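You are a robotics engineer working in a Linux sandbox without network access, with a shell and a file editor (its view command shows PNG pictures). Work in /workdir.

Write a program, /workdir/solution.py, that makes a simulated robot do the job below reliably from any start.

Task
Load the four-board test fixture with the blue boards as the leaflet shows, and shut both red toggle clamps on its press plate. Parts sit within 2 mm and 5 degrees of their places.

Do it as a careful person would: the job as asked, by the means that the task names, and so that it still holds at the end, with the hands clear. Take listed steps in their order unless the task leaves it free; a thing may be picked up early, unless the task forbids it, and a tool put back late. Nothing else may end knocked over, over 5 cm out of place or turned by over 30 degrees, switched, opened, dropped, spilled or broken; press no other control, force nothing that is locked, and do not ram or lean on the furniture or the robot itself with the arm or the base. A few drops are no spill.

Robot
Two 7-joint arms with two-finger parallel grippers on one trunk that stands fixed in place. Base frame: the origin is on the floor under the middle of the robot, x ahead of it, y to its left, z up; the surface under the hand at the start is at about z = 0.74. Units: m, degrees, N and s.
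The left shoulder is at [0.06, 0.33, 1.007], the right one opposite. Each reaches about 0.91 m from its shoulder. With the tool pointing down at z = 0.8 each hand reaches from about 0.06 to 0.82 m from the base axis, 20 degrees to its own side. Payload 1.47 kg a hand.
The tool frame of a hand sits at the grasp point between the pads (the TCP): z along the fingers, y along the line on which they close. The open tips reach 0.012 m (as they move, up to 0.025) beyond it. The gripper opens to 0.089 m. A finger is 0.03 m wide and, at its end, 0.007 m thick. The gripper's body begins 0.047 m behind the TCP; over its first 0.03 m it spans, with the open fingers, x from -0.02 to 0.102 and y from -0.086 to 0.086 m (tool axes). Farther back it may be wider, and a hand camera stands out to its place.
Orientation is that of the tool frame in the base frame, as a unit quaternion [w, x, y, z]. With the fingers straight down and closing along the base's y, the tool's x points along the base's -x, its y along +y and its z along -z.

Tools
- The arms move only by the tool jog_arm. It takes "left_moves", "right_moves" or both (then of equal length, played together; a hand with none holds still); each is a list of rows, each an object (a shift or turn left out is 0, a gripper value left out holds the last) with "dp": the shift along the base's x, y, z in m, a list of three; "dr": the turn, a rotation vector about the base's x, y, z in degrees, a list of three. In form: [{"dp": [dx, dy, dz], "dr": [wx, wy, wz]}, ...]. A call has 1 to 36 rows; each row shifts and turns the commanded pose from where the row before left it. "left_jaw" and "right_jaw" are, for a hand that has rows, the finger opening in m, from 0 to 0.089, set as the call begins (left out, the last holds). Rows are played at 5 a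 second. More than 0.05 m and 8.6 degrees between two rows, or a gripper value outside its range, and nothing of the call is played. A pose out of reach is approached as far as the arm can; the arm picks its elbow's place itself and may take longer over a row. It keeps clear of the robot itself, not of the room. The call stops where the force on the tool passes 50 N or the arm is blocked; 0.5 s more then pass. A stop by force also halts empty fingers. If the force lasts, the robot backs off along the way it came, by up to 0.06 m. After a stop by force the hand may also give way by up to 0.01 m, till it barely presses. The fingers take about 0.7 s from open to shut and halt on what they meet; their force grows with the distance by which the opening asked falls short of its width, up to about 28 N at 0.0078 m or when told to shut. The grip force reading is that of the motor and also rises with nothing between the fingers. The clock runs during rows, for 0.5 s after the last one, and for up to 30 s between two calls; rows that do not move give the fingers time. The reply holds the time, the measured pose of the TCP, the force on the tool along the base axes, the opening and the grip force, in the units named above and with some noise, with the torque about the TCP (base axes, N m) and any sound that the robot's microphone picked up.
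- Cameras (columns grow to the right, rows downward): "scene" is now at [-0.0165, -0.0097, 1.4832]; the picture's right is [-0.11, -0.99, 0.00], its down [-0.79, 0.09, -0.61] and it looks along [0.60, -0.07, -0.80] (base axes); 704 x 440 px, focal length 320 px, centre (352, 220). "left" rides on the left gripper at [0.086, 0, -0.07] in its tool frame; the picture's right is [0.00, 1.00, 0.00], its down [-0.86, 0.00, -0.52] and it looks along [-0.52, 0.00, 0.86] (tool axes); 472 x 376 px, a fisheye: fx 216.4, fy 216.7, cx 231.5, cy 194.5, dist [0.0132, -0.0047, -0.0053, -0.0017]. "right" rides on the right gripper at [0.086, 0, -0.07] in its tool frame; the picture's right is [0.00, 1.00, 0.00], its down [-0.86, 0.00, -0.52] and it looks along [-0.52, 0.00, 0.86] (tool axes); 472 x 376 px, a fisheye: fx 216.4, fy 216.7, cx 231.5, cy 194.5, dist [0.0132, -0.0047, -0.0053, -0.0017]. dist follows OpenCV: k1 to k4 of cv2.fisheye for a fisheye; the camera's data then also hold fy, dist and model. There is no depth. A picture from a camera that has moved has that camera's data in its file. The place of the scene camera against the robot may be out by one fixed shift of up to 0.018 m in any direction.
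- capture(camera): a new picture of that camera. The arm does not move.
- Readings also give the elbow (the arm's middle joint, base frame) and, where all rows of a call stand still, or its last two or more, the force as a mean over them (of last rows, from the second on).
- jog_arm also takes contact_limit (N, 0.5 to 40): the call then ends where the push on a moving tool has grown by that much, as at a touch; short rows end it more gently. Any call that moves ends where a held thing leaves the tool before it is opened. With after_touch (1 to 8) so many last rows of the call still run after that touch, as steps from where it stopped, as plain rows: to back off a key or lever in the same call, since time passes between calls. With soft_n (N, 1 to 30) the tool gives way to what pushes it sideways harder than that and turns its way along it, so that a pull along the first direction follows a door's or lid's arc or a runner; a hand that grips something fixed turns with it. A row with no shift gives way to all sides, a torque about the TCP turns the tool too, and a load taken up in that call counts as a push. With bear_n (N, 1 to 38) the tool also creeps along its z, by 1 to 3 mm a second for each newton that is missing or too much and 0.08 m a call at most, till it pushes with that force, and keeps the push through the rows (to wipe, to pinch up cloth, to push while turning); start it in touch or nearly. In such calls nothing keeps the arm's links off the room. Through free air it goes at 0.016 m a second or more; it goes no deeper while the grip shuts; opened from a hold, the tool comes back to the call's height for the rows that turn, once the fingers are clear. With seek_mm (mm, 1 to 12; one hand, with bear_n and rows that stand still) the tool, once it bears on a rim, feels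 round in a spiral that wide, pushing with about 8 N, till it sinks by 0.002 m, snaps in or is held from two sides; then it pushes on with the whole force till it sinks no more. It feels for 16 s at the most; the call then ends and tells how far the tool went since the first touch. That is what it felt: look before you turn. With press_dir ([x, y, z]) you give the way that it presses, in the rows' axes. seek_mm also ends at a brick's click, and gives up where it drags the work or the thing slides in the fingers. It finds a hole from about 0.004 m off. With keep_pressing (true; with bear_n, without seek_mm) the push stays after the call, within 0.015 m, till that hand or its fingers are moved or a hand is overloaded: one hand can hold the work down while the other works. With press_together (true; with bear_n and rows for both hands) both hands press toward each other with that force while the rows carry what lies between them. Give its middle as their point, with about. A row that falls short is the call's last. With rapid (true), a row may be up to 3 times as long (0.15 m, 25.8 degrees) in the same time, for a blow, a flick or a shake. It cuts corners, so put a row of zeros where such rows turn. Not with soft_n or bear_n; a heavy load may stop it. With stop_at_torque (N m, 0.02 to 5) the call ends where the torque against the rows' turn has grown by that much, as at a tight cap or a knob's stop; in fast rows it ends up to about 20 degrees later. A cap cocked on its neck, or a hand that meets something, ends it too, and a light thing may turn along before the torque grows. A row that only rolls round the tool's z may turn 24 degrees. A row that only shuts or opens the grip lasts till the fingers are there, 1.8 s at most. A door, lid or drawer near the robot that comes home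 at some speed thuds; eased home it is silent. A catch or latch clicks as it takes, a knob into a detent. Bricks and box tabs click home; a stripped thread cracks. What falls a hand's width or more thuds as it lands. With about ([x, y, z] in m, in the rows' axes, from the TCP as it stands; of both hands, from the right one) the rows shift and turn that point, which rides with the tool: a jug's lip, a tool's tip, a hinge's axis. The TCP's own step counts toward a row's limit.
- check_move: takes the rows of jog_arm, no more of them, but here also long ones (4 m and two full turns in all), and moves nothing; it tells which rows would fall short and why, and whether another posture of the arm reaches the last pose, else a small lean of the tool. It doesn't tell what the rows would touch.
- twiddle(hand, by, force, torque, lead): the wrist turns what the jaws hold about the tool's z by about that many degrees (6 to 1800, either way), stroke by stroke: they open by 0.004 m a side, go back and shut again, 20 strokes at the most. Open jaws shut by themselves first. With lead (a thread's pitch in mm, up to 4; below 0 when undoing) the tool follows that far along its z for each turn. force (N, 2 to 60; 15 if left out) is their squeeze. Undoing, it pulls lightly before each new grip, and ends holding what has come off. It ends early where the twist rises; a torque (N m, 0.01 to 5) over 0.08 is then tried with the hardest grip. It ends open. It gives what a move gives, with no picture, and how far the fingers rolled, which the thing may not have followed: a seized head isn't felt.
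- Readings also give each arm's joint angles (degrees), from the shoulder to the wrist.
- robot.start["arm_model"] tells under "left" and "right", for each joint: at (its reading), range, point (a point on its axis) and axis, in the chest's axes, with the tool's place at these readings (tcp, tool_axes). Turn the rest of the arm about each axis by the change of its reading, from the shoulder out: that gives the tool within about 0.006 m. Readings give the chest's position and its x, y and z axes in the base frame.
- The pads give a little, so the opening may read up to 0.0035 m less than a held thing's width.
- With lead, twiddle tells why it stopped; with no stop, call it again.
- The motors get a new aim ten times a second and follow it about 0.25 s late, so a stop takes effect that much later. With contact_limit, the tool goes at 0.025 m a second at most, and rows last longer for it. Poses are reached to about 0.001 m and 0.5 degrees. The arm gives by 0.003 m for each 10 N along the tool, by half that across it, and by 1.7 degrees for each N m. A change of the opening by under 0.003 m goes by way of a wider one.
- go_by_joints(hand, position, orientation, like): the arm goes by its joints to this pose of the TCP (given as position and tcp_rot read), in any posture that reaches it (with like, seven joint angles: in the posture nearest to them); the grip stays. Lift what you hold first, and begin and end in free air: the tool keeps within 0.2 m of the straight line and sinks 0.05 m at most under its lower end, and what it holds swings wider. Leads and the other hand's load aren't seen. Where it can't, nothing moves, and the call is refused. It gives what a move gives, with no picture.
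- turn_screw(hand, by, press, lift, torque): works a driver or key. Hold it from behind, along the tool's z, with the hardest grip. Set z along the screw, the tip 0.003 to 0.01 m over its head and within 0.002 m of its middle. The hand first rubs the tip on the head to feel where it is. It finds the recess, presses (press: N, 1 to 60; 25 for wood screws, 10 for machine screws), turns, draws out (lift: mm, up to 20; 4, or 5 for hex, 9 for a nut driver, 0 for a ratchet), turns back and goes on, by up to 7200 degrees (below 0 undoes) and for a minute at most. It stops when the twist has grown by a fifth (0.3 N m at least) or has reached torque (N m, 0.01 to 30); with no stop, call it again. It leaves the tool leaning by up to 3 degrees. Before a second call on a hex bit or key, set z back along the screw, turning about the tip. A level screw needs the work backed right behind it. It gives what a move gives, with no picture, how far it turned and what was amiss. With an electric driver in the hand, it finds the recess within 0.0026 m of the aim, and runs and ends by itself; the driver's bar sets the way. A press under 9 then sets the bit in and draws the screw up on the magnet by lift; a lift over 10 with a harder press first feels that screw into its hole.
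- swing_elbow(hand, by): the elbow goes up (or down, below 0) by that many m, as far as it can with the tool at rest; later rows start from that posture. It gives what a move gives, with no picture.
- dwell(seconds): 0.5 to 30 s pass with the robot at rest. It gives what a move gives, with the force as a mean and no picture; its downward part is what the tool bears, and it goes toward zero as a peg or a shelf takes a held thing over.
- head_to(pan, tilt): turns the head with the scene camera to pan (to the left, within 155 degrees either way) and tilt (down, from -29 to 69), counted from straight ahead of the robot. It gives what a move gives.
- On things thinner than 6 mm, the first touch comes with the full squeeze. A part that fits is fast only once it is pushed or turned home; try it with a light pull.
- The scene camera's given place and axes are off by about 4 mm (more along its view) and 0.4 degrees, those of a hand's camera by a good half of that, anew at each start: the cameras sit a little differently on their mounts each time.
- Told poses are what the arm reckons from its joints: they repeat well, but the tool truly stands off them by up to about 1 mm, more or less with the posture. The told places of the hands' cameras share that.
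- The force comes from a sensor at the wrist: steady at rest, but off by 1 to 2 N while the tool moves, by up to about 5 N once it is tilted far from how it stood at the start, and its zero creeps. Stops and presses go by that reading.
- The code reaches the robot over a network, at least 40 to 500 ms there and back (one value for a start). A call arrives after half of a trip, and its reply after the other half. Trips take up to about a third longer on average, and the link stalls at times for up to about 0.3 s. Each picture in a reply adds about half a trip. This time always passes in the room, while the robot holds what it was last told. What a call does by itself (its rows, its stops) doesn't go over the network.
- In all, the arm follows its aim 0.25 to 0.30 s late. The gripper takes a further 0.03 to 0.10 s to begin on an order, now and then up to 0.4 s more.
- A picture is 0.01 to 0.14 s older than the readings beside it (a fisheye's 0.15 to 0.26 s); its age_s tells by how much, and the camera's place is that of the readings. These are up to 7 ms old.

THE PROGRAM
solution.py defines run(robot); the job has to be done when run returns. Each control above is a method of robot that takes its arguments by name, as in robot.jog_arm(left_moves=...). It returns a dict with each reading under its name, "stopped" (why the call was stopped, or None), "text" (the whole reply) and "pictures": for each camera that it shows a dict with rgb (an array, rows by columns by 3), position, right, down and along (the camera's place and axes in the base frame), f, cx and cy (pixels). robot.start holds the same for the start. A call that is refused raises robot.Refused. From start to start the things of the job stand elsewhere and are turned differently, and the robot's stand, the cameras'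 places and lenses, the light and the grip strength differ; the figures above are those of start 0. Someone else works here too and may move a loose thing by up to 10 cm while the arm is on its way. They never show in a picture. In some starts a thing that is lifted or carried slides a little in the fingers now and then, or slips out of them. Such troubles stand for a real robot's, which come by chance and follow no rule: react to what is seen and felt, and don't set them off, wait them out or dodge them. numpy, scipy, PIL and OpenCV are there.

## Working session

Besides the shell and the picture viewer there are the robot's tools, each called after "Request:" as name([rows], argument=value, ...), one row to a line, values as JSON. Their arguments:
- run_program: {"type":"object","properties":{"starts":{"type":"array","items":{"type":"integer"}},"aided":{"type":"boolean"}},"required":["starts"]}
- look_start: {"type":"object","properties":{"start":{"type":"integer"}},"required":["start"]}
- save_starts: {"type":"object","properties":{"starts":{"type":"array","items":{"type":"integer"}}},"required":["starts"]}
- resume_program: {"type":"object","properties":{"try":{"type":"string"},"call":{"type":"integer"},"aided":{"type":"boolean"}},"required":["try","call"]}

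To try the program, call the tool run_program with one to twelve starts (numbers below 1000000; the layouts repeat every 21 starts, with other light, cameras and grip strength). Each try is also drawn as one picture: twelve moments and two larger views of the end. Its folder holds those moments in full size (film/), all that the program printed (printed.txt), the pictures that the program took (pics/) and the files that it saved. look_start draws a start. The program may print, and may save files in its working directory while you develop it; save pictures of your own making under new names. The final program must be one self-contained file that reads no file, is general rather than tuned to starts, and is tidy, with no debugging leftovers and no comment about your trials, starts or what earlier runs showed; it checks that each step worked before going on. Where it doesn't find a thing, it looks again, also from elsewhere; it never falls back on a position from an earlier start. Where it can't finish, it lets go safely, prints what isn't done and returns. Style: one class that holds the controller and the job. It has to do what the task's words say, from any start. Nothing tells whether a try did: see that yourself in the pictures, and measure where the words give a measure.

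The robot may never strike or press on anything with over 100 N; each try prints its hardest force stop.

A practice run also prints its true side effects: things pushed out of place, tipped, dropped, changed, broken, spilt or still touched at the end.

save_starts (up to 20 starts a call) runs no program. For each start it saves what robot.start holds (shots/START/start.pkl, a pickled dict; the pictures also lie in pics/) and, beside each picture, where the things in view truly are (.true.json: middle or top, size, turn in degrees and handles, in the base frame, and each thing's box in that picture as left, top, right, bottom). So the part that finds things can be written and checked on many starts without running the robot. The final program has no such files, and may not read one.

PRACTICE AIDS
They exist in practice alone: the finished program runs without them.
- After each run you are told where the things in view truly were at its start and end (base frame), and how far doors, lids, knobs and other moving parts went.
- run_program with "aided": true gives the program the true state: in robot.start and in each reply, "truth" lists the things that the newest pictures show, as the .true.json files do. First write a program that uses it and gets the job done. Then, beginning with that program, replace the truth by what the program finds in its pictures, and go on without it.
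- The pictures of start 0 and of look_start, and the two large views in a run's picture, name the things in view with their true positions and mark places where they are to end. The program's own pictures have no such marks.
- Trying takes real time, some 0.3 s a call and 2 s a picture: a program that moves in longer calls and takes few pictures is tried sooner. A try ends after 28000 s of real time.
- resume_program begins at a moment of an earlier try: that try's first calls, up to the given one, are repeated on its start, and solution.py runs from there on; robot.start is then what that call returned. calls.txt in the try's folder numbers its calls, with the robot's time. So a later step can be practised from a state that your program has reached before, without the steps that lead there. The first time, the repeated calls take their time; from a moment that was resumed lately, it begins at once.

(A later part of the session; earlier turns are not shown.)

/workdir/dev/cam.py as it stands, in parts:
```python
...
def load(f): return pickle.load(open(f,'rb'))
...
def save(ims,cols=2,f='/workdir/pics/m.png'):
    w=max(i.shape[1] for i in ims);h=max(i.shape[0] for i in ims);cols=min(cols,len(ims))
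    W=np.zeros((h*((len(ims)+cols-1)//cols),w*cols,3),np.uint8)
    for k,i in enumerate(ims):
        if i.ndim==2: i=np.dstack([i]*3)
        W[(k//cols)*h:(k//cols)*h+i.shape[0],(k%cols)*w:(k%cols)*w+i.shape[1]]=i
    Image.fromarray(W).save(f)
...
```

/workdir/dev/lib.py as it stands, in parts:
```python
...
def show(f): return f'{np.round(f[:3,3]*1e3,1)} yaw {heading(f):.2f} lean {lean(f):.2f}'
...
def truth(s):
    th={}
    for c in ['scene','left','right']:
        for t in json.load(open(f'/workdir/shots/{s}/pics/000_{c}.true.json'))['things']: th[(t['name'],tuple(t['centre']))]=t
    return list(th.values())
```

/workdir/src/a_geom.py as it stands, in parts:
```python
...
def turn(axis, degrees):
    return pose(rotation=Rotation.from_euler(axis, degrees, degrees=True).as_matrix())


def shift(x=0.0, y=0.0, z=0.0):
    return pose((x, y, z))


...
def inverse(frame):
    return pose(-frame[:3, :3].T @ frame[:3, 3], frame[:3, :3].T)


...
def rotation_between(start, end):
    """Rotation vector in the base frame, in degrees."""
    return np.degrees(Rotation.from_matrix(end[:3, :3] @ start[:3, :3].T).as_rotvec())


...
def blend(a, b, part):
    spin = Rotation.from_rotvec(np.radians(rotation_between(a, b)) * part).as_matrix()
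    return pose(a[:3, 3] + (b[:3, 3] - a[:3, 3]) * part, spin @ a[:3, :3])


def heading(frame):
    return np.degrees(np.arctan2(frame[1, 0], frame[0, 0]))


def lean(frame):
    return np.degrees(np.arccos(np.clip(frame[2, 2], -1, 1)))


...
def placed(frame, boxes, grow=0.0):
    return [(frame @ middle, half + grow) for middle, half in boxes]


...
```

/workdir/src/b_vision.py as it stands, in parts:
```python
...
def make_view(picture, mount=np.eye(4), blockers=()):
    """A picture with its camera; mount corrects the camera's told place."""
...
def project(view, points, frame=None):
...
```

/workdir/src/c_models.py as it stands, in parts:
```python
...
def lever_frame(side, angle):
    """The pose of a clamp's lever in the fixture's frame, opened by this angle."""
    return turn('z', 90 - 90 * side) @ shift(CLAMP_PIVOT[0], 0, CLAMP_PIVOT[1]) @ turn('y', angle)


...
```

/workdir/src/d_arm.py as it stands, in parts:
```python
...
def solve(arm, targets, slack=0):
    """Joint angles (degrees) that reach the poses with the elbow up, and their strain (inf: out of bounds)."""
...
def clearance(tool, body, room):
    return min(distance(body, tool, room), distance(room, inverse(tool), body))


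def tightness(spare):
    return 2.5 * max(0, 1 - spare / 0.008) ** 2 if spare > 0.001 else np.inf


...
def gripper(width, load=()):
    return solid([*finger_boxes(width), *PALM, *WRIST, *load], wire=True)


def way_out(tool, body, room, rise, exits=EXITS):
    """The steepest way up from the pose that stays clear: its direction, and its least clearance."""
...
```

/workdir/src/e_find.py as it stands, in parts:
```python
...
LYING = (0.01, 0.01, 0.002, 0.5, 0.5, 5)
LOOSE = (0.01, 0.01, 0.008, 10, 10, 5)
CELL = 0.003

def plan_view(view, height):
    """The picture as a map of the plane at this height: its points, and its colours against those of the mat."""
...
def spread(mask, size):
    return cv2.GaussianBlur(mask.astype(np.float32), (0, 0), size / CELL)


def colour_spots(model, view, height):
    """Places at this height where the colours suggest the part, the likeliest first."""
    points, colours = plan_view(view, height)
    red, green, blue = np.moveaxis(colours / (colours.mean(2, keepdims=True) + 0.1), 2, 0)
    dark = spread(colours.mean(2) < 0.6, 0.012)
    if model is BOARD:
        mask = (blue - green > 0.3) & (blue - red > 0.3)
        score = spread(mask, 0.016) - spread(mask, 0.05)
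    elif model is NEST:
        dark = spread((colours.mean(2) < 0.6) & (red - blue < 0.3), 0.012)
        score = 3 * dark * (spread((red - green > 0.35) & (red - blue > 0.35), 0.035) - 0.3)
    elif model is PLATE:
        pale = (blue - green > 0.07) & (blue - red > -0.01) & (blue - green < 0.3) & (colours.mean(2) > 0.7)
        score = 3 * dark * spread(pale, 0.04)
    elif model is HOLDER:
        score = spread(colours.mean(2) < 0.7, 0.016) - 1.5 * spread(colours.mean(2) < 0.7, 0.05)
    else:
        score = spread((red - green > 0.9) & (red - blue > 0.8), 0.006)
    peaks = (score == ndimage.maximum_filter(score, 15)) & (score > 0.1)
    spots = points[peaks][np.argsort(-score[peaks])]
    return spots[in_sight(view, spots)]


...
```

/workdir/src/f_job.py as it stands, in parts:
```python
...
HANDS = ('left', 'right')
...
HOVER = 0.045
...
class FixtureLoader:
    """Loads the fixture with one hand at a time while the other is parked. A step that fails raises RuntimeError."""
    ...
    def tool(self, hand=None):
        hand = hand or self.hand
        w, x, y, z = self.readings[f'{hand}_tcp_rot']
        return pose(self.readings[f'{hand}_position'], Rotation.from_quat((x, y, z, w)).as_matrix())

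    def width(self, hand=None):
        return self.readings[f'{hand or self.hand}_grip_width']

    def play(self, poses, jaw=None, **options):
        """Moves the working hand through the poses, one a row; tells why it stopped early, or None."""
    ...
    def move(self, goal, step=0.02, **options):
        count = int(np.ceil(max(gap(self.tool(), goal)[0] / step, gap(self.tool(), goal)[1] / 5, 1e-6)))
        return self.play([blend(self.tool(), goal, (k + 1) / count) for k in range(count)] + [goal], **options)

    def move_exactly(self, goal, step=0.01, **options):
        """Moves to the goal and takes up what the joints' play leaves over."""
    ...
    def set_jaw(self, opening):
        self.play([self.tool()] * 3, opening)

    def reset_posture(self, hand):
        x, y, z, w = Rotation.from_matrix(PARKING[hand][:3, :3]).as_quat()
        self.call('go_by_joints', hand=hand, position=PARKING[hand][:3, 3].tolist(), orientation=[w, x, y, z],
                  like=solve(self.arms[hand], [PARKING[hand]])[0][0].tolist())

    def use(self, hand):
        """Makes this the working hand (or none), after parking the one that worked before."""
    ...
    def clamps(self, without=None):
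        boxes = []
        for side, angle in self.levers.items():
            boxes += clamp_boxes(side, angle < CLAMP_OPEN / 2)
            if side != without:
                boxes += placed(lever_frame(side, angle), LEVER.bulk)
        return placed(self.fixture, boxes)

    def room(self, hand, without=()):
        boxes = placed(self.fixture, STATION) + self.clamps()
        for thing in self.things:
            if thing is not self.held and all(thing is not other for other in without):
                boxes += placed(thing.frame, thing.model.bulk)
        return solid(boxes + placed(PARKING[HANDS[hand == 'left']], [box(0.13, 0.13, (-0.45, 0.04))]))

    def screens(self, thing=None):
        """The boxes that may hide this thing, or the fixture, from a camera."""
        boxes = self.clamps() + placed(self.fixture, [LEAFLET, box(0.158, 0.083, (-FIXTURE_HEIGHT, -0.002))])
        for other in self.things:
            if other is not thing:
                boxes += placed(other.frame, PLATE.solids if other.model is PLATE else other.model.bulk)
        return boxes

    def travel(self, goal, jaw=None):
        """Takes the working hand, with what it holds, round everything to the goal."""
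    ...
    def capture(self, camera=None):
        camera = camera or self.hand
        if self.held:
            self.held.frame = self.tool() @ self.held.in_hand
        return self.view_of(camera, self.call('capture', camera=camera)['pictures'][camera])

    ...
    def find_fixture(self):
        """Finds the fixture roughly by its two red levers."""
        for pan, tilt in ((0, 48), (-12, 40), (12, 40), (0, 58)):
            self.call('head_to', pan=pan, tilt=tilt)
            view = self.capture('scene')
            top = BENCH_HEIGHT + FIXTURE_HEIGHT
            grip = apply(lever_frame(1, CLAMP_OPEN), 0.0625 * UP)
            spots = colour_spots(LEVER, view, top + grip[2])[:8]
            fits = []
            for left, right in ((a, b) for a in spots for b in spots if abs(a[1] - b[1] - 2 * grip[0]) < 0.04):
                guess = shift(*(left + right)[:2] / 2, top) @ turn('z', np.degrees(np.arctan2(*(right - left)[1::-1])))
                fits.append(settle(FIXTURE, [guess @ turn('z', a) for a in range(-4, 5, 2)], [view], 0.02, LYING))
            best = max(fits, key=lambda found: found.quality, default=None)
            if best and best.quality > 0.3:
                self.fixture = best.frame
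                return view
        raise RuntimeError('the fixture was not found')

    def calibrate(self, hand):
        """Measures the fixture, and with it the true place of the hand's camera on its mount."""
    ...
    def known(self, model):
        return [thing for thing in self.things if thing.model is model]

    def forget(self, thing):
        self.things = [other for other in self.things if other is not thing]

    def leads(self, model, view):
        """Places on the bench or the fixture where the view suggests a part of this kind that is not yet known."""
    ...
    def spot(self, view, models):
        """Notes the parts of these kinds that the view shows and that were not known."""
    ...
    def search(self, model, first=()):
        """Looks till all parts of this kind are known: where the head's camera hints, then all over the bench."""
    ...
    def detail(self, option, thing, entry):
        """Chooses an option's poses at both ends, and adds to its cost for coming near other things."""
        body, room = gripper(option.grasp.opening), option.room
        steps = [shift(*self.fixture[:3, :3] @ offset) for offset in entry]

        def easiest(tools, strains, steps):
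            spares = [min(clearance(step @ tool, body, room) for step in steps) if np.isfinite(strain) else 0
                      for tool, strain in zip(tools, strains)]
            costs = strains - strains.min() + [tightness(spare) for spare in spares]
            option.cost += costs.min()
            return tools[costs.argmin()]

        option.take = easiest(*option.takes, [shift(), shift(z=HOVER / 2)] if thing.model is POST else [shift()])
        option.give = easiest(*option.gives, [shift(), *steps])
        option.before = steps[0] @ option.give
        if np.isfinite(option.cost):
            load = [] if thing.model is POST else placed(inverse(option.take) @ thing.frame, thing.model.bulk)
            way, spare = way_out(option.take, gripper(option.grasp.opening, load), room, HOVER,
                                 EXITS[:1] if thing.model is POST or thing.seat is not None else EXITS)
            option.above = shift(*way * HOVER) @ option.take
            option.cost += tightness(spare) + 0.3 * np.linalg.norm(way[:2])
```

```bash
cd /workdir && python - <<'EOF'
s=open('src/f_job.py').read()
s=s.replace('''            costs = strains - strains.min() + [tightness(spare) for spare in spares]
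''','''            costs = strains - strains.min() + [tightness(spare) for spare in spares]
''')
s=s.replace('''        option.before = steps[0] @ option.give
''','''        option.before = steps[0] @ option.give
        option.cost += (gap(self.tool(option.hand), option.take)[1] + gap(option.take, option.give)[1]) / 400
''')
s+='''
    # ---- picking and placing

    def measure(self, thing, view, freedom, radius, turns=(0,)):
        """The thing's pose in the view, near where it is thought to be; None if it does not show there."""
        guesses = [thing.frame @ turn('z', angle) for angle in turns]
        found = settle(thing.model, guesses, [view], radius, freedom, self.screens(thing))
        return found.frame if found.quality > 0.5 and found.count > 25 else None

    def relocate(self, thing):
        """Measures a loose thing anew from close by."""
        view = self.capture()
        if thing.model is POST:
            holder = self.known(HOLDER)[0]
            frame = self.measure(holder, view, STANDING, 0.004)
            if frame is None:
                raise RuntimeError('the post holder does not show clearly')
            for post in self.known(POST):
                if post.seat is None:
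                    post.frame = frame @ inverse(holder.frame) @ post.frame
            holder.frame = frame
            return
        frame = self.measure(thing, view, LOOSE if thing.model is BOARD else LYING, 0.008, (-4, 0, 4, 180))
        if frame is None:
            self.forget(thing)
            self.spot(view, [thing.model])
            raise RuntimeError(f'the {thing.model.name} is no longer where it was')
        thing.frame = frame

    def pick(self, thing, plan):
        """Goes over the thing and takes it up; False if it lies too differently for the plan."""
        self.use(plan.hand)
        self.travel(plan.above, plan.grasp.opening)
        expected = thing.frame
        self.relocate(thing)
        change = thing.frame @ inverse(expected)
        take, above = change @ plan.take, change @ plan.above
        if (gap(take, plan.take)[0] > 0.006 or gap(take, plan.take)[1] > 7
                or clearance(take, gripper(plan.grasp.opening), plan.room) < 0.0005):
            return False
        self.move(blend(take, above, 0.6))
        if self.move_exactly(take, 0.005, contact_limit=6):
            raise RuntimeError(f'the fingers met something on the way to the {thing.model.name}')
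        self.set_jaw(0)
        if not -0.0045 < self.width() - plan.grasp.width < 0.002:
            raise RuntimeError(f'the fingers missed the {thing.model.name}')
        thing.in_hand = inverse(self.tool()) @ thing.frame
        thing.in_hand[1, 3] = (inverse(plan.grasp.tool))[1, 3]
        thing.grasp, thing.seat, self.held = plan.grasp, None, thing
        if self.move(above, 0.01):
            raise RuntimeError(f'the {thing.model.name} is stuck')
        self.check_held(self.capture())
        return True

    def check_held(self, view):
        """Measures how the held thing sits in the fingers."""
        thing = self.held
        if thing.model is not POST:
            frame = self.measure(thing, view, IN_HAND, 0.006, (-3, 0, 3))
            if frame is None:
                raise RuntimeError(f'the {thing.model.name} does not show in the fingers')
            thing.frame, thing.in_hand = frame, inverse(self.tool()) @ frame

    def base(self, model, view):
        """The frame of the seats of this kind of part, as this view shows it."""
        nest = next((thing for thing in self.known(NEST) if thing.seat is not None), None)
        if model in (BOARD, PLATE):
            found = fit(NEST, nest.frame, [view], FIXED, blockers=self.screens(nest))
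            return found.frame if found.quality > 0.45 and found.count > 25 else nest.frame
        found = fit(FIXTURE, self.fixture, [view], FIXED, blockers=self.screens())
        return found.frame if found.quality > 0.45 and found.count > 25 else self.fixture

    def tool_for(self, goal):
        """The tool's pose that brings the held thing to this pose; a post may stand turned any way."""
        if self.held.model is POST:
            now = self.tool() @ self.held.in_hand
            goal = goal @ turn('z', heading(inverse(goal) @ now))
        return goal @ inverse(self.held.in_hand)

    def place(self, thing, plan, seat):
        """Lines the held thing up over its seat, lowers it home and lets go."""
        model = thing.model
        planned = plan.give @ inverse(plan.grasp.tool)
        self.travel(shift(*self.fixture[:3, :3] @ model.entry[0]) @ planned @ inverse(thing.in_hand))
        for attempt in range(4):
            for offset in model.entry[attempt > 0:]:
                view = self.capture()
                self.check_held(view)
                goal = self.base(model, view) @ model.seats[seat]
                self.move_exactly(self.tool_for(goal @ shift(offset[0], offset[1], offset[2])), contact_limit=8)
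            over = self.tool()
            self.move(self.tool_for(goal @ shift(z=-0.001)), 0.003, contact_limit=8)
            view = self.capture()
            self.check_held(view)
            if thing.frame[2, 3] - goal[2, 3] < 0.002:
                break
            self.move(over, 0.01)
        else:
            raise RuntimeError(f'the {model.name} does not go home')
        self.release()
        if model is not POST:
            view = self.capture()
            frame = self.measure(thing, view, IN_HAND, 0.004)
            goal = self.base(model, view) @ model.seats[seat]
            if frame is None or gap(frame, goal)[0] > 0.002 or gap(frame, goal)[1] > 2.5:
                raise RuntimeError(f'the {model.name} does not sit right')
            thing.frame = frame
        thing.seat = seat

    def release(self):
        """Opens the fingers a little and draws them away."""
        thing, self.held = self.held, None
        thing.frame = self.tool() @ thing.in_hand
        self.set_jaw(thing.grasp.opening)
        self.withdraw()

    def withdraw(self):
        way = way_out(self.tool(), gripper(self.width()), self.room(self.hand, self.things), HOVER)[0]
        self.move(shift(*way * HOVER) @ self.tool(), 0.015)

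    def install(self, model):
        """Brings one more part of this kind to a free seat."""
        self.search(HOLDER if model is POST else model)
        free = [k for k in range(len(model.seats)) if all(thing.seat != k for thing in self.known(model))]
        goals = [self.fixture @ model.seats[k] for k in free]
        loose = [thing for thing in self.known(model) if thing.seat is None]
        if not loose:
            raise RuntimeError(f'no {model.name} was found')
        for _ in range(3):
            plans = [(self.plan(thing, goals, model.entry), thing) for thing in loose]
            plans = [(plan, thing) for plan, thing in plans if plan]
            if not plans:
                raise RuntimeError(f'there is no way to bring the {model.name} to its place')
            plan, thing = min(plans, key=lambda pair: pair[0].cost)
            if self.pick(thing, plan):
                return self.place(thing, plan, free[plan.goal])
            loose = [thing]
        raise RuntimeError(f'the {model.name} cannot be grasped')

    # ---- the clamps

    def lever_angle(self, side, view):
        """How far open the view shows the clamp's lever; None if it does not show."""
        fits = [fit(LEVER, self.fixture @ lever_frame(side, angle), [view], (0.001, 0.001, 0.001, 1, 8, 0.01))
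                for angle in range(0, 70, 6)]
        best = max(fits, key=lambda found: found.count)
        axis = (inverse(self.fixture @ lever_frame(side, 0)) @ best.frame)[:3, 2]
        return np.degrees(np.arctan2(axis[0], axis[2])) if best.count >= 12 else None

    def shut(self, side):
        """Takes the clamp's lever between the fingers and swings it upright about its pivot."""
        angles = np.linspace(self.levers[side], -1.5, 24)
        options = []
        for hand in HANDS:
            room = self.room(hand, lever=side)
            for grasp in LEVER.grasps:
                tools = [self.fixture @ lever_frame(side, angle) @ grasp.tool for angle in angles]
                strain = solve(self.arms[hand], tools[::23] + [tools[0] @ shift(z=-HOVER), tools[-1] @ shift(z=-HOVER)])[1]
                cost = strain.max() + tightness(clearance(tools[0], gripper(grasp.opening), room))
                options.append((cost + sum((180 - lean(t)) ** 2 for t in tools[::23]) / 4000, hand, grasp, tools))
        cost, hand, grasp, tools = min(options, key=lambda option: option[0])
        if not np.isfinite(cost):
            raise RuntimeError('a clamp is out of reach')
        self.use(hand)
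        self.travel(tools[0] @ shift(z=-HOVER), grasp.opening)
        view = self.capture()
        print('lever', self.lever_angle(side, view))
        if self.move_exactly(tools[0], 0.005, contact_limit=6):
            raise RuntimeError('the fingers met something on the way to a clamp')
        self.set_jaw(0)
        for k in range(1, 24, 4):
            self.play(tools[k:k + 4])
        self.capture()
        self.set_jaw(grasp.opening)
        self.move(self.tool() @ shift(z=-HOVER), 0.015)
        self.levers[side] = 0
        print('lever', self.lever_angle(side, self.capture()))

    # ---- the job

    def survey(self):
        for hand in HANDS:
            self.reset_posture(hand)
        self.find_fixture()
        for hand, models in (('left', [NEST]), ('right', [HOLDER, PLATE, BOARD])):
            for view in self.calibrate(hand):
                self.spot(view, (BOARD, NEST, PLATE, HOLDER))
            for model in models:
                self.search(model)
        for holder in self.known(HOLDER):
            self.things += [SimpleNamespace(model=POST, frame=holder.frame @ shift(side * 0.025, 0, SOCKET_FLOOR), seat=None)
                            for side in SIDES]

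    def run(self):
        self.survey()
        for model in (POST, NEST, BOARD, PLATE):
            for _ in model.seats:
                self.install(model)
        for side in SIDES:
            self.shut(side)
        self.use(None)


def run(robot):
    FixtureLoader(robot).run()
'''
s=s.replace('''    def room(self, hand, without=()):
        boxes = placed(self.fixture, STATION) + self.clamps()''','''    def room(self, hand, without=(), lever=None):
        boxes = placed(self.fixture, STATION) + self.clamps(lever)''')
open('src/f_job.py','w').write(s)
s=open('src/e_find.py').read()
s=s.replace("CELL = 0.003","STANDING = (0.003, 0.003, 0.001, 0.2, 0.2, 2)\nFIXED = (0.0015, 0.0015, 0.0007, 0.15, 0.15, 0.4)\nIN_HAND = (0.003, 0.003, 0.003, 4, 4, 3)\nCELL = 0.003")
open('src/e_find.py','w').write(s)
EOF
cat > dev/debug.py <<'EOF'


# ================================================================== development hooks
import pickle as _pk, time as _tm, traceback as _tb
np.set_printoptions(precision=4, suppress=True, linewidth=200)
_fit, _settle = fit, settle
_L = SimpleNamespace(n=0, calls=0, quiet=0, fits=[])


def _show(f):
    return f'{np.round(f[:3, 3] * 1e3, 1)} yaw {heading(f):.2f} lean {lean(f):.2f}'


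def _note(model, found, views, blockers, before):
    ns = [getattr(v, 'n', -1) for v in views]
    d = inverse(before) @ found.frame
    print(f'      fit {model.name} v{ns} q{found.quality:.2f} n{found.count} {_show(found.frame)} moved {np.round(d[:3, 3] * 1e3, 1)} {np.round(rotation_between(np.eye(4), d), 1)}')
    _L.fits.append((model.name, ns, found.frame, found.quality, list(blockers)))


def fit(model, frame, views, freedom, reaches=(4, 3, 2, 1.5), blockers=(), mount_freedom=None):
    found = _fit(model, frame, views, freedom, reaches, blockers, mount_freedom)
    if not _L.quiet and model is not LEVER:
        _note(model, found, views, blockers, frame)
        if mount_freedom:
            print('      mount', np.round(found.mount[:3, 3] * 1e3, 2), np.round(rotation_between(np.eye(4), found.mount), 2))
    return found


def settle(model, guesses, views, radius, freedom, blockers=(), **k):
    _L.quiet += 1
    found = _settle(model, guesses, views, radius, freedom, blockers, **k)
    _L.quiet -= 1
    _note(model, found, views, blockers, min(guesses, key=lambda g: gap(g, found.frame)[1]))
    return found


class Debug(FixtureLoader):
    def call(self, control, **a):
        reply = super().call(control, **a)
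        _L.calls += 1
        if control != 'capture':
            h = self.hand or a.get('hand', 'left')
            rows = a.get(h + '_moves', [])
            opts = {k: v for k, v in a.items() if 'moves' not in k and k not in ('position', 'orientation', 'like')}
            print(f"  #{_L.calls} t{reply['time']:.1f} {control[:3]} {h[0]} r{len(rows)} {opts} -> {np.round(np.array(reply[h + '_position']) * 1e3, 1)} w{reply[h + '_grip_width'] * 1e3:.1f} F{reply[h + '_contact_force']} j{np.round(reply[h + '_joint angles']).astype(int)}"
                  + (f" STOP {reply['stopped']}" if reply['stopped'] else '')
                  + ''.join(f' {k}={v}' for k, v in reply.items() if k not in self.robot.start and k not in ('stopped', 'truth') and 'torque' not in k))
        return reply

    def view_of(self, camera, picture):
        view = super().view_of(camera, picture)
        _L.n += 1
        view.n = _L.n
        print(f'  #{_L.calls} picture v{view.n} {camera}')
        _pk.dump(dict(picture=picture, camera=camera, mount=self.mounts[camera], blockers=view.blockers, tool=self.tool(camera) if camera != 'scene' else None,
                      fixture=self.fixture, things=[(t.model.name, t.frame, t.seat) for t in self.things]), open(f'v{view.n:03d}.pkl', 'wb'))
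        return view

    def plan(self, thing, goals, entry):
        t = _tm.process_time()
        p = super().plan(thing, goals, entry)
        print(f'    plan {thing.model.name} at {_show(thing.frame)}:', p and f'{p.hand} cost {p.cost:.2f} tilt {p.grasp.tilt} w {p.grasp.width} goal {p.goal}', f'{_tm.process_time() - t:.1f}s')
        return p


def _traced(name):
    def method(self, *a, **k):
        print(f'== {name}', *[getattr(getattr(x, "model", x), "name", x) for x in a[:1] if not isinstance(x, np.ndarray)], f'(call {_L.calls})')
        return getattr(FixtureLoader, name)(self, *a, **k)
    setattr(Debug, name, method)


for _n in ('calibrate', 'search', 'pick', 'place', 'release', 'shut', 'install', 'recover', 'set_down', 'stage'):
    if hasattr(FixtureLoader, _n):
        _traced(_n)


def run(robot):
    try:
        Debug(robot).run()
    except Exception:
        _tb.print_exc()
        print(_tb.format_exc())
    _pk.dump(_L.fits, open('fits.pkl', 'wb'))
    print('cpu', _tm.process_time())
EOF
cat > dev/build.sh <<'EOF'
#!/bin/bash
cd /workdir
if [ "$1" = final ]; then cat src/*.py > solution.py; else cat src/*.py dev/debug.py $1 > solution.py; fi
python -c "import ast;ast.parse(open('solution.py').read())" && wc -l solution.py
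EOF
chmod +x dev/build.sh; dev/build.sh
cat > /tmp/t.py <<'EOF'
exec(open('dev/lib.py').read())
# offline check of the fixture finder on start pictures
for s in range(21):
    st=pickle.load(open(f'shots/{s}/start.pkl','rb')); T=truth(s)
    pv=np.mean([np.array(t['pivot'])+(0,-.135 if 'first' in t['name'] else .135,0) for t in T if 'toggle' in t['name']],0)
    R=SimpleNamespace(start=st,Refused=KeyError,head_to=lambda **k:{},capture=lambda camera:st)
    L=FixtureLoader(R)
    try: v=L.find_fixture(); print(s,show(L.fixture),pv, [len(L.leads(m,v)) for m in (BOARD,NEST,PLATE,HOLDER)])
    except RuntimeError as e: print(s,e,colour_spots(LEVER,L.capture('scene'),.86)[:3].round(2).tolist(),pv)
EOF
python /tmp/t.py
```

```text
1302 solution.py
0 the fixture was not found [] [ 0.638 -0.05   0.827]
1 the fixture was not found [] [0.638 0.    0.827]
2 [677.8 -54.9 782.5] yaw -90.50 lean 0.11 [ 0.688 -0.05   0.827] [4, 1, 9, 11]
3 the fixture was not found [] [ 0.638 -0.05   0.827]
4 the fixture was not found [] [ 0.638 -0.05   0.827]
5 the fixture was not found [[0.7, 0.14, 0.86]] [ 0.688 -0.05   0.827]
6 the fixture was not found [] [ 0.688 -0.05   0.827]
7 the fixture was not found [] [ 0.638 -0.05   0.827]
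8 the fixture was not found [] [ 0.688 -0.05   0.827]
9 the fixture was not found [[0.69, -0.28, 0.86]] [ 0.688 -0.1    0.827]
10 [637.7 105.3 781.8] yaw -89.85 lean 0.10 [0.638 0.1   0.827] [4, 1, 9, 11]
11 [639.3  65.1 783.1] yaw -89.60 lean 0.25 [0.638 0.05  0.827] [5, 1, 14, 12]
12 the fixture was not found [] [0.638 0.    0.827]
13 the fixture was not found [] [ 0.638 -0.05   0.827]
14 the fixture was not found [] [0.688 0.05  0.827]
15 the fixture was not found [[0.68, 0.18, 0.86]] [0.688 0.    0.827]
16 the fixture was not found [[0.63, -0.08, 0.86]] [0.638 0.1   0.827]
17 the fixture was not found [] [ 0.688 -0.1    0.827]
18 [632.3   6.7 782.8] yaw -89.75 lean 0.12 [0.638 0.    0.827] [5, 1, 14, 15]
19 the fixture was not found [] [0.638 0.1   0.827]
20 the fixture was not found [] [0.688 0.05  0.827]
```

```bash
cd /workdir && cat > /tmp/t.py <<'EOF'
exec(open('dev/lib.py').read())
ims=[]
for s in range(21):
    st=pickle.load(open(f'shots/{s}/start.pkl','rb')); T=truth(s)
    v=make_view(st['pictures']['scene'])
    points,colours=plan_view(v,.86)
    red, green, blue = np.moveaxis(colours / (colours.mean(2, keepdims=True) + 0.1), 2, 0)
    sc=spread(np.minimum(red-green,red-blue),.004)
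    pv=np.mean([np.array(t['pivot'])+(0,-.135 if 'first' in t['name'] else .135,0) for t in T if 'toggle' in t['name']],0)
    out=[]
    for d in (.188,-.188):
        m=np.linalg.norm(points[...,:2]-(pv[:2]+(0,d)),axis=-1)<.03; out.append(sc[m].max()); sc[m]=0
    print(s,np.round(out,2),sc.max().round(2),points.reshape(-1,3)[sc.argmax()])
    px=project(v,pv).astype(int); ims.append(cv2.resize(st['pictures']['scene']['rgb'][px[1]-40:px[1]+40,px[0]-90:px[0]+90],None,fx=3,fy=3,interpolation=cv2.INTER_CUBIC))
save(ims[:12],3)
EOF
python /tmp/t.py
```

```text
0 [0.65 0.41] 0.59 [0.667 0.148 0.86 ]
1 [0.54 0.06] 0.53 [ 0.937 -0.026  0.86 ]
2 [0.79 0.64] 0.6 [ 0.997 -0.104  0.86 ]
3 [0.12 0.44] 0.63 [ 0.928 -0.011  0.86 ]
4 [0.61 0.59] 0.62 [ 0.937 -0.101  0.86 ]
5 [0.68 0.05] 0.47 [0.637 0.25  0.86 ]
6 [0.75 0.57] 0.48 [0.616 0.253 0.86 ]
7 [0.64 0.04] 0.56 [ 0.928 -0.119  0.86 ]
8 [0.14 0.22] 0.49 [0.556 0.208 0.86 ]
9 [0.22 0.6 ] 0.51 [ 0.997 -0.143  0.86 ]
10 [0.72 0.75] 0.49 [0.94  0.067 0.86 ]
11 [0.77 0.78] 0.61 [0.934 0.076 0.86 ]
12 [0.6  0.49] 0.5 [ 0.937 -0.005  0.86 ]
13 [0.61 0.52] 0.6 [ 0.928 -0.083  0.86 ]
14 [0.22 0.36] 0.6 [0.976 0.01  0.86 ]
15 [0.67 0.07] 0.61 [0.997 0.088 0.86 ]
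16 [0.17 0.68] 0.56 [0.925 0.067 0.86 ]
17 [0.7  0.08] 0.49 [0.502 0.151 0.86 ]
18 [0.64 0.69] 0.59 [ 0.934 -0.005  0.86 ]
19 [0.33 0.62] 0.56 [0.934 0.103 0.86 ]
20 [0.11 0.12] 0.56 [0.988 0.106 0.86 ]
```

View /workdir/pics/m.png

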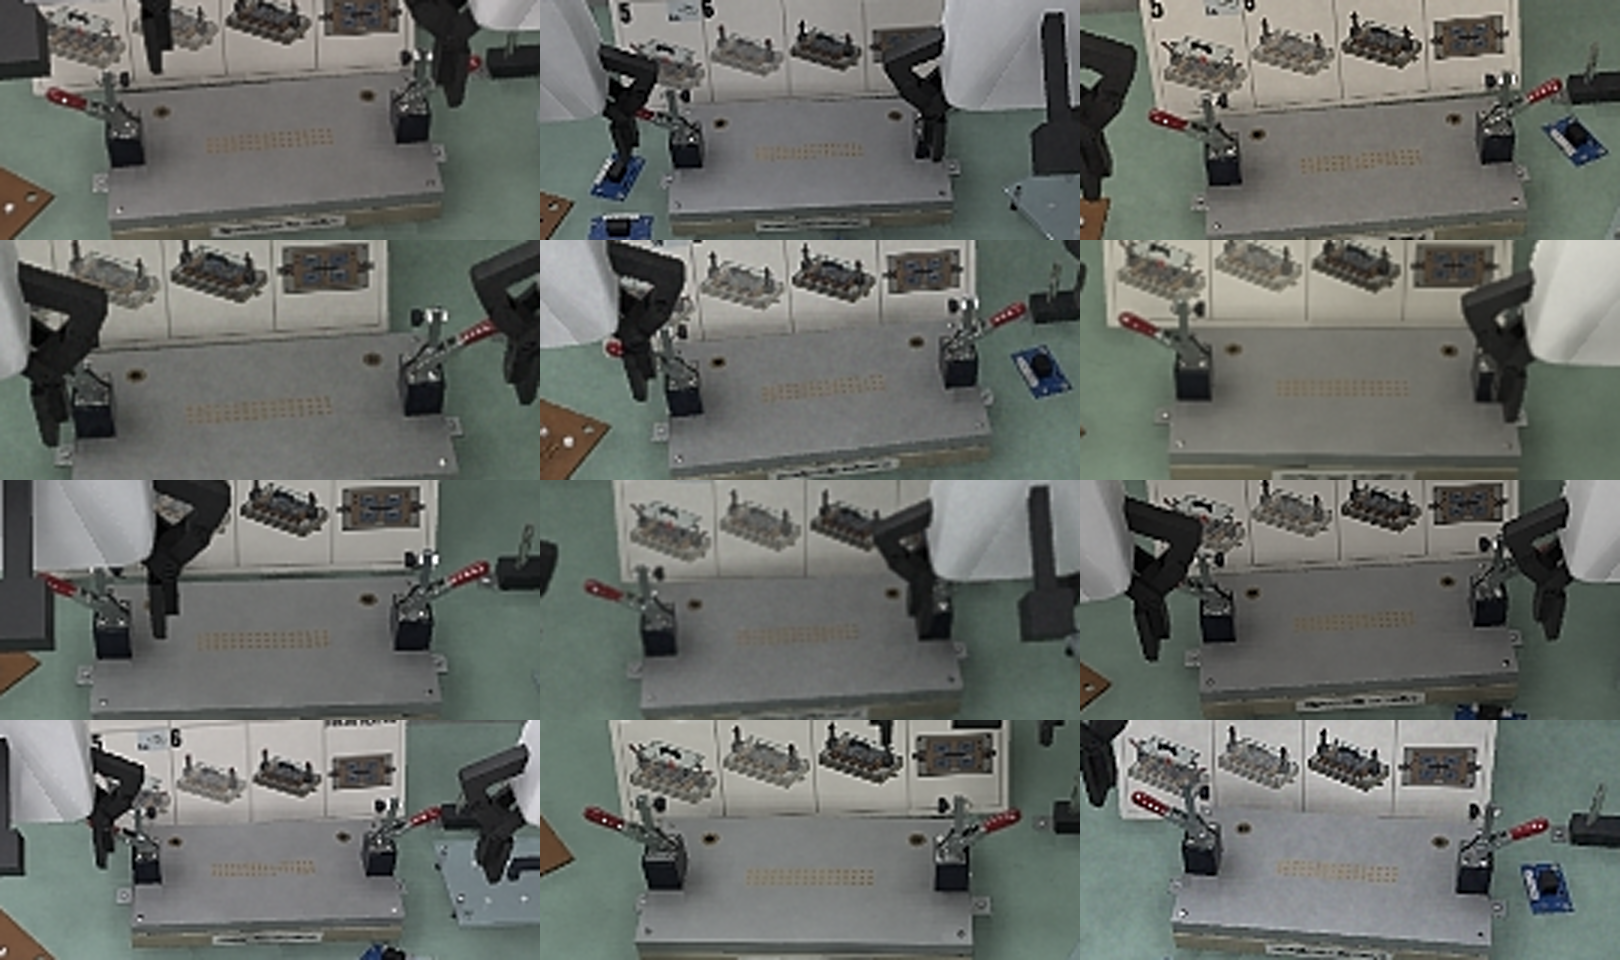

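```bash
cd /workdir && python - <<'EOF'
s=open('src/e_find.py').read()
s=s.replace("score = spread((red - green > 0.9) & (red - blue > 0.8), 0.006)","redness = np.maximum(red - green - np.maximum(green - blue, 0), 0)\n        score = spread(redness, 0.005) - spread(redness, 0.02)")
open('src/e_find.py','w').write(s)
s=open('src/f_job.py').read()
s=s.replace("top + grip[2])[:8]","top + grip[2])[:14]")
open('src/f_job.py','w').write(s)
EOF
cat > /tmp/t.py <<'EOF'
exec(open('dev/lib.py').read())
for s in range(21):
    st=pickle.load(open(f'shots/{s}/start.pkl','rb')); T=truth(s)
    pv=np.mean([np.array(t['pivot'])+(0,-.135 if 'first' in t['name'] else .135,0) for t in T if 'toggle' in t['name']],0)
    R=SimpleNamespace(start=st,Refused=KeyError,head_to=lambda **k:{},capture=lambda camera:st)
    L=FixtureLoader(R)
    try: v=L.find_fixture(); print(s,show(L.fixture),pv, [len(L.leads(m,v)) for m in (BOARD,NEST,PLATE,HOLDER)], [(inverse(L.fixture)@shift(*p))[:2,3].round(2).tolist() for m in (PLATE,HOLDER) for p in L.leads(m,v)[:2]])
    except RuntimeError as e: print(s,e,colour_spots(LEVER,L.capture('scene'),.86)[:3].round(2).tolist(),pv)
EOF
python /tmp/t.py; dev/build.sh
```

```text
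0 the fixture was not found [[0.66, 0.13, 0.86], [0.98, -0.07, 0.86], [0.97, -0.19, 0.86]] [ 0.638 -0.05   0.827]
1 the fixture was not found [[0.94, -0.02, 0.86], [0.96, -0.12, 0.86], [0.96, 0.11, 0.86]] [0.638 0.    0.827]
2 [677.7 -54.9 782.7] yaw -90.46 lean 0.11 [ 0.688 -0.05   0.827] [4, 1, 10, 11] [[0.37, -0.16], [0.34, -0.14], [0.32, 0.11], [0.02, -0.27]]
3 the fixture was not found [[0.62, -0.22, 0.86], [0.93, -0.01, 0.86], [0.93, -0.14, 0.86]] [ 0.638 -0.05   0.827]
4 the fixture was not found [[0.65, -0.25, 0.86], [0.94, -0.1, 0.86], [0.93, -0.22, 0.86]] [ 0.638 -0.05   0.827]
5 the fixture was not found [[0.7, 0.14, 0.86], [0.53, 0.39, 0.86], [0.46, 0.32, 0.86]] [ 0.688 -0.05   0.827]
6 the fixture was not found [[0.68, -0.22, 0.86], [1.0, -0.19, 0.86], [1.0, -0.08, 0.86]] [ 0.688 -0.05   0.827]
7 the fixture was not found [[0.63, 0.15, 0.86], [0.93, -0.12, 0.86], [0.94, -0.22, 0.86]] [ 0.638 -0.05   0.827]
8 the fixture was not found [[0.49, 0.25, 0.86], [0.62, 0.39, 0.86]] [ 0.688 -0.05   0.827]
9 the fixture was not found [[0.69, -0.28, 0.86], [1.0, -0.14, 0.86], [1.0, -0.26, 0.86]] [ 0.688 -0.1    0.827]
10 [637.7 105.3 781.8] yaw -89.85 lean 0.10 [0.638 0.1   0.827] [4, 1, 9, 11] [[0.32, -0.11], [-0.56, -0.07], [0.33, 0.11], [-0.25, -0.17]]
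11 [639.7  65.4 782.7] yaw -89.73 lean 0.26 [0.638 0.05  0.827] [5, 1, 14, 11] [[0.35, -0.23], [0.31, -0.21], [0.33, 0.12], [0.37, -0.2]]
12 [629.3  -3.5 782. ] yaw -89.96 lean 0.08 [0.638 0.    0.827] [6, 1, 16, 10] [[0.35, -0.1], [-0.57, -0.1], [0.06, -0.28], [0.37, -0.07]]
13 [626.2 -56.7 782.2] yaw -90.16 lean 0.10 [ 0.638 -0.05   0.827] [4, 0, 12, 16] [[0.4, -0.11], [0.36, -0.09], [0.42, -0.07], [0.1, -0.25]]
14 the fixture was not found [[0.97, 0.01, 0.86], [0.96, -0.11, 0.86], [0.98, -0.09, 0.86]] [0.688 0.05  0.827]
15 the fixture was not found [[0.68, 0.18, 0.86], [1.0, 0.09, 0.86], [1.0, -0.03, 0.86]] [0.688 0.    0.827]
16 the fixture was not found [[0.63, -0.08, 0.86], [0.93, 0.07, 0.86], [0.94, -0.03, 0.86]] [0.638 0.1   0.827]
17 the fixture was not found [[0.7, 0.09, 0.86], [0.5, 0.11, 0.86], [0.67, 0.19, 0.86]] [ 0.688 -0.1    0.827]
18 [632.3   6.6 782.8] yaw -89.72 lean 0.12 [0.638 0.    0.827] [5, 1, 14, 15] [[0.32, -0.18], [0.33, -0.23], [0.34, -0.16], [0.23, 0.34]]
19 the fixture was not found [[0.93, 0.1, 0.86], [0.63, 0.27, 0.86], [0.93, -0.02, 0.86]] [0.638 0.1   0.827]
20 the fixture was not found [[0.99, 0.11, 0.86], [0.98, -0.01, 0.86], [0.42, 0.46, 0.86]] [0.688 0.05  0.827]
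1303 solution.py
```

Request:
run_program(starts=[0])

```text
start 0: the program ran to its end; ended at 339 s after 229 calls; force stops 0; side effects: fx press is still touched; picture: runs/007_start0/film.png
truly, at the start (base frame, m): guide post middle [0.758, -0.325, 0.78], turned 90.0 degrees; guide post middle [0.758, -0.375, 0.78], turned 90.0 degrees; probe nest middle [0.572, 0.298, 0.752], turned 142.0 degrees; timer board middle [0.369, -0.109, 0.749], turned -90.0 degrees; timer board middle [0.356, -0.209, 0.749], turned -170.0 degrees; timer board middle [0.349, -0.004, 0.749], turned 110.0 degrees; timer board middle [0.474, -0.047, 0.757], turned -132.0 degrees; press plate middle [0.579, -0.439, 0.772], turned -96.0 degrees; first clamp bar middle [0.638, 0.088, 0.871], turned to 88.0 degrees (shut 0.0, open 88.0); first toggle clamp middle [0.638, 0.127, 0.854], turned to 58.0 degrees (shut 0.0, open 58.0); second clamp bar middle [0.638, -0.188, 0.871], turned to 88.0 degrees (shut 0.0, open 88.0); second toggle clamp middle [0.638, -0.227, 0.854], turned to 58.0 degrees (shut 0.0, open 58.0)
truly, at the end (base frame, m): guide post middle [0.69, 0.057, 0.801], turned 169.0 degrees; guide post middle [0.69, -0.156, 0.801], turned -104.0 degrees; probe nest middle [0.638, -0.05, 0.794], turned -90.0 degrees; timer board middle [0.606, -0.102, 0.802], turned -90.0 degrees; timer board middle [0.669, -0.101, 0.802], turned -90.0 degrees; timer board middle [0.607, 0.002, 0.802], turned -90.0 degrees; timer board middle [0.669, 0.002, 0.802], turned -90.0 degrees; press plate middle [0.639, -0.048, 0.82], turned -90.0 degrees; first clamp bar middle [0.638, 0.087, 0.871], turned to 86.7 degrees (shut 0.0, open 88.0); second clamp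 bar middle [0.638, -0.188, 0.871], turned to 88.0 degrees (shut 0.0, open 88.0); first toggle clamp middle [0.638, 0.127, 0.854], turned to 57.1 degrees (shut 0.0, open 58.0); second toggle clamp middle [0.638, -0.227, 0.854], turned to 58.0 degrees (shut 0.0, open 58.0); leaflet middle [0.864, -0.014, 0.873], turned -91.0 degrees
truly, parts that move: first clamp bar turns from 0 (shut) to 88 (open) degrees: 88 at the start, 86.7 to 88 on the way, 86.7 at the end; first toggle clamp turns from 0 (shut) to 58 (open) degrees: 58 at the start, 57.1 to 58 on the way, 57.1 at the end; second clamp bar turns from 0 (shut) to 88 (open) degrees: 88 at the start, 88 to 88 on the way, 88 at the end; second toggle clamp turns from 0 (shut) to 58 (open) degrees: 58 at the start, 58 to 58 on the way, 58 at the end
 -20  67 -53] right joints allow a turn about the tool's z of=[250.0, -130.0]
  #227 t336.0 jog r r2 {'contact_limit': 8} -> [638.2 -50.  884.2] w13.6 F[0.1, -0.3, -4.0] j[  7  42  29  75 -20  68 -54] right joints allow a turn about the tool's z of=[250.0, -130.0]
  #228 t339.0 jog r r12 {'contact_limit': 8} -> [638.8 -48.5 852.2] w13.6 F[-0.1, -0.1, -2.9] j[  7  44  28  78 -21  64 -53] right joints allow a turn about the tool's z of=[250.0, -130.0]
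  #229 picture v57 right
      fit press plate v[57] q0.49 n46 [638.3 -49.  786.2] yaw -89.67 lean 0.13 moved [-0.  -0.3 -0.1] [-0.1 -0.1  0.2]
Traceback (most recent call last):
  File "solution.py", line 1298, in run
    Debug(robot).run()
    ~~~~~~~~~~~~~~~~^^
  File "solution.py", line 1210, in run
    self.install(model)
    ~~~~~~~~~~~~^^^^^^^
  File "solution.py", line 1287, in method
    return getattr(FixtureLoader, name)(self, *a, **k)
           ~~~~~~~~~~~~~~~~~~~~~~~~~~~~^^^^^^^^^^^^^^^
  File "solution.py", line 1148, in install
    return self.place(thing, plan, free[plan.goal])
           ~~~~~~~~~~^^^^^^^^^^^^^^^^^^^^^^^^^^^^^^
  File "solution.py", line 1287, in method
    return getattr(FixtureLoader, name)(self, *a, **k)
           ~~~~~~~~~~~~~~~~~~~~~~~~~~~~^^^^^^^^^^^^^^^
  File "solution.py", line 1106, in place
    self.check_held(view)
    ~~~~~~~~~~~~~~~^^^^^^
  File "solution.py", line 1073, in check_held
    raise RuntimeError(f'the {thing.model.name} does not show in the fingers')
RuntimeError: the press plate does not show in the fingers
Traceback (most recent call last):
  File "solution.py", line 1298, in run
    Debug(robot).run()
    ~~~~~~~~~~~~~~~~^^
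  File "solution.py", line 1210, in run
    self.install(model)
    ~~~~~~~~~~~~^^^^^^^
  File "solution.py", line 1287, in method
    return getattr(FixtureLoader, name)(self, *a, **k)
           ~~~~~~~~~~~~~~~~~~~~~~~~~~~~^^^^^^^^^^^^^^^
  File "solution.py", line 1148, in install
    return self.place(thing, plan, free[plan.goal])
           ~~~~~~~~~~^^^^^^^^^^^^^^^^^^^^^^^^^^^^^^
  File "solution.py", line 1287, in method
    return getattr(FixtureLoader, name)(self, *a, **k)
           ~~~~~~~~~~~~~~~~~~~~~~~~~~~~^^^^^^^^^^^^^^^
  File "solution.py", line 1106, in place
    self.check_held(view)
    ~~~~~~~~~~~~~~~^^^^^^
  File "solution.py", line 1073, in check_held
    raise RuntimeError(f'the {thing.model.name} does not show in the fingers')
RuntimeError: the press plate does not show in the fingers

cpu 25.180329323
```

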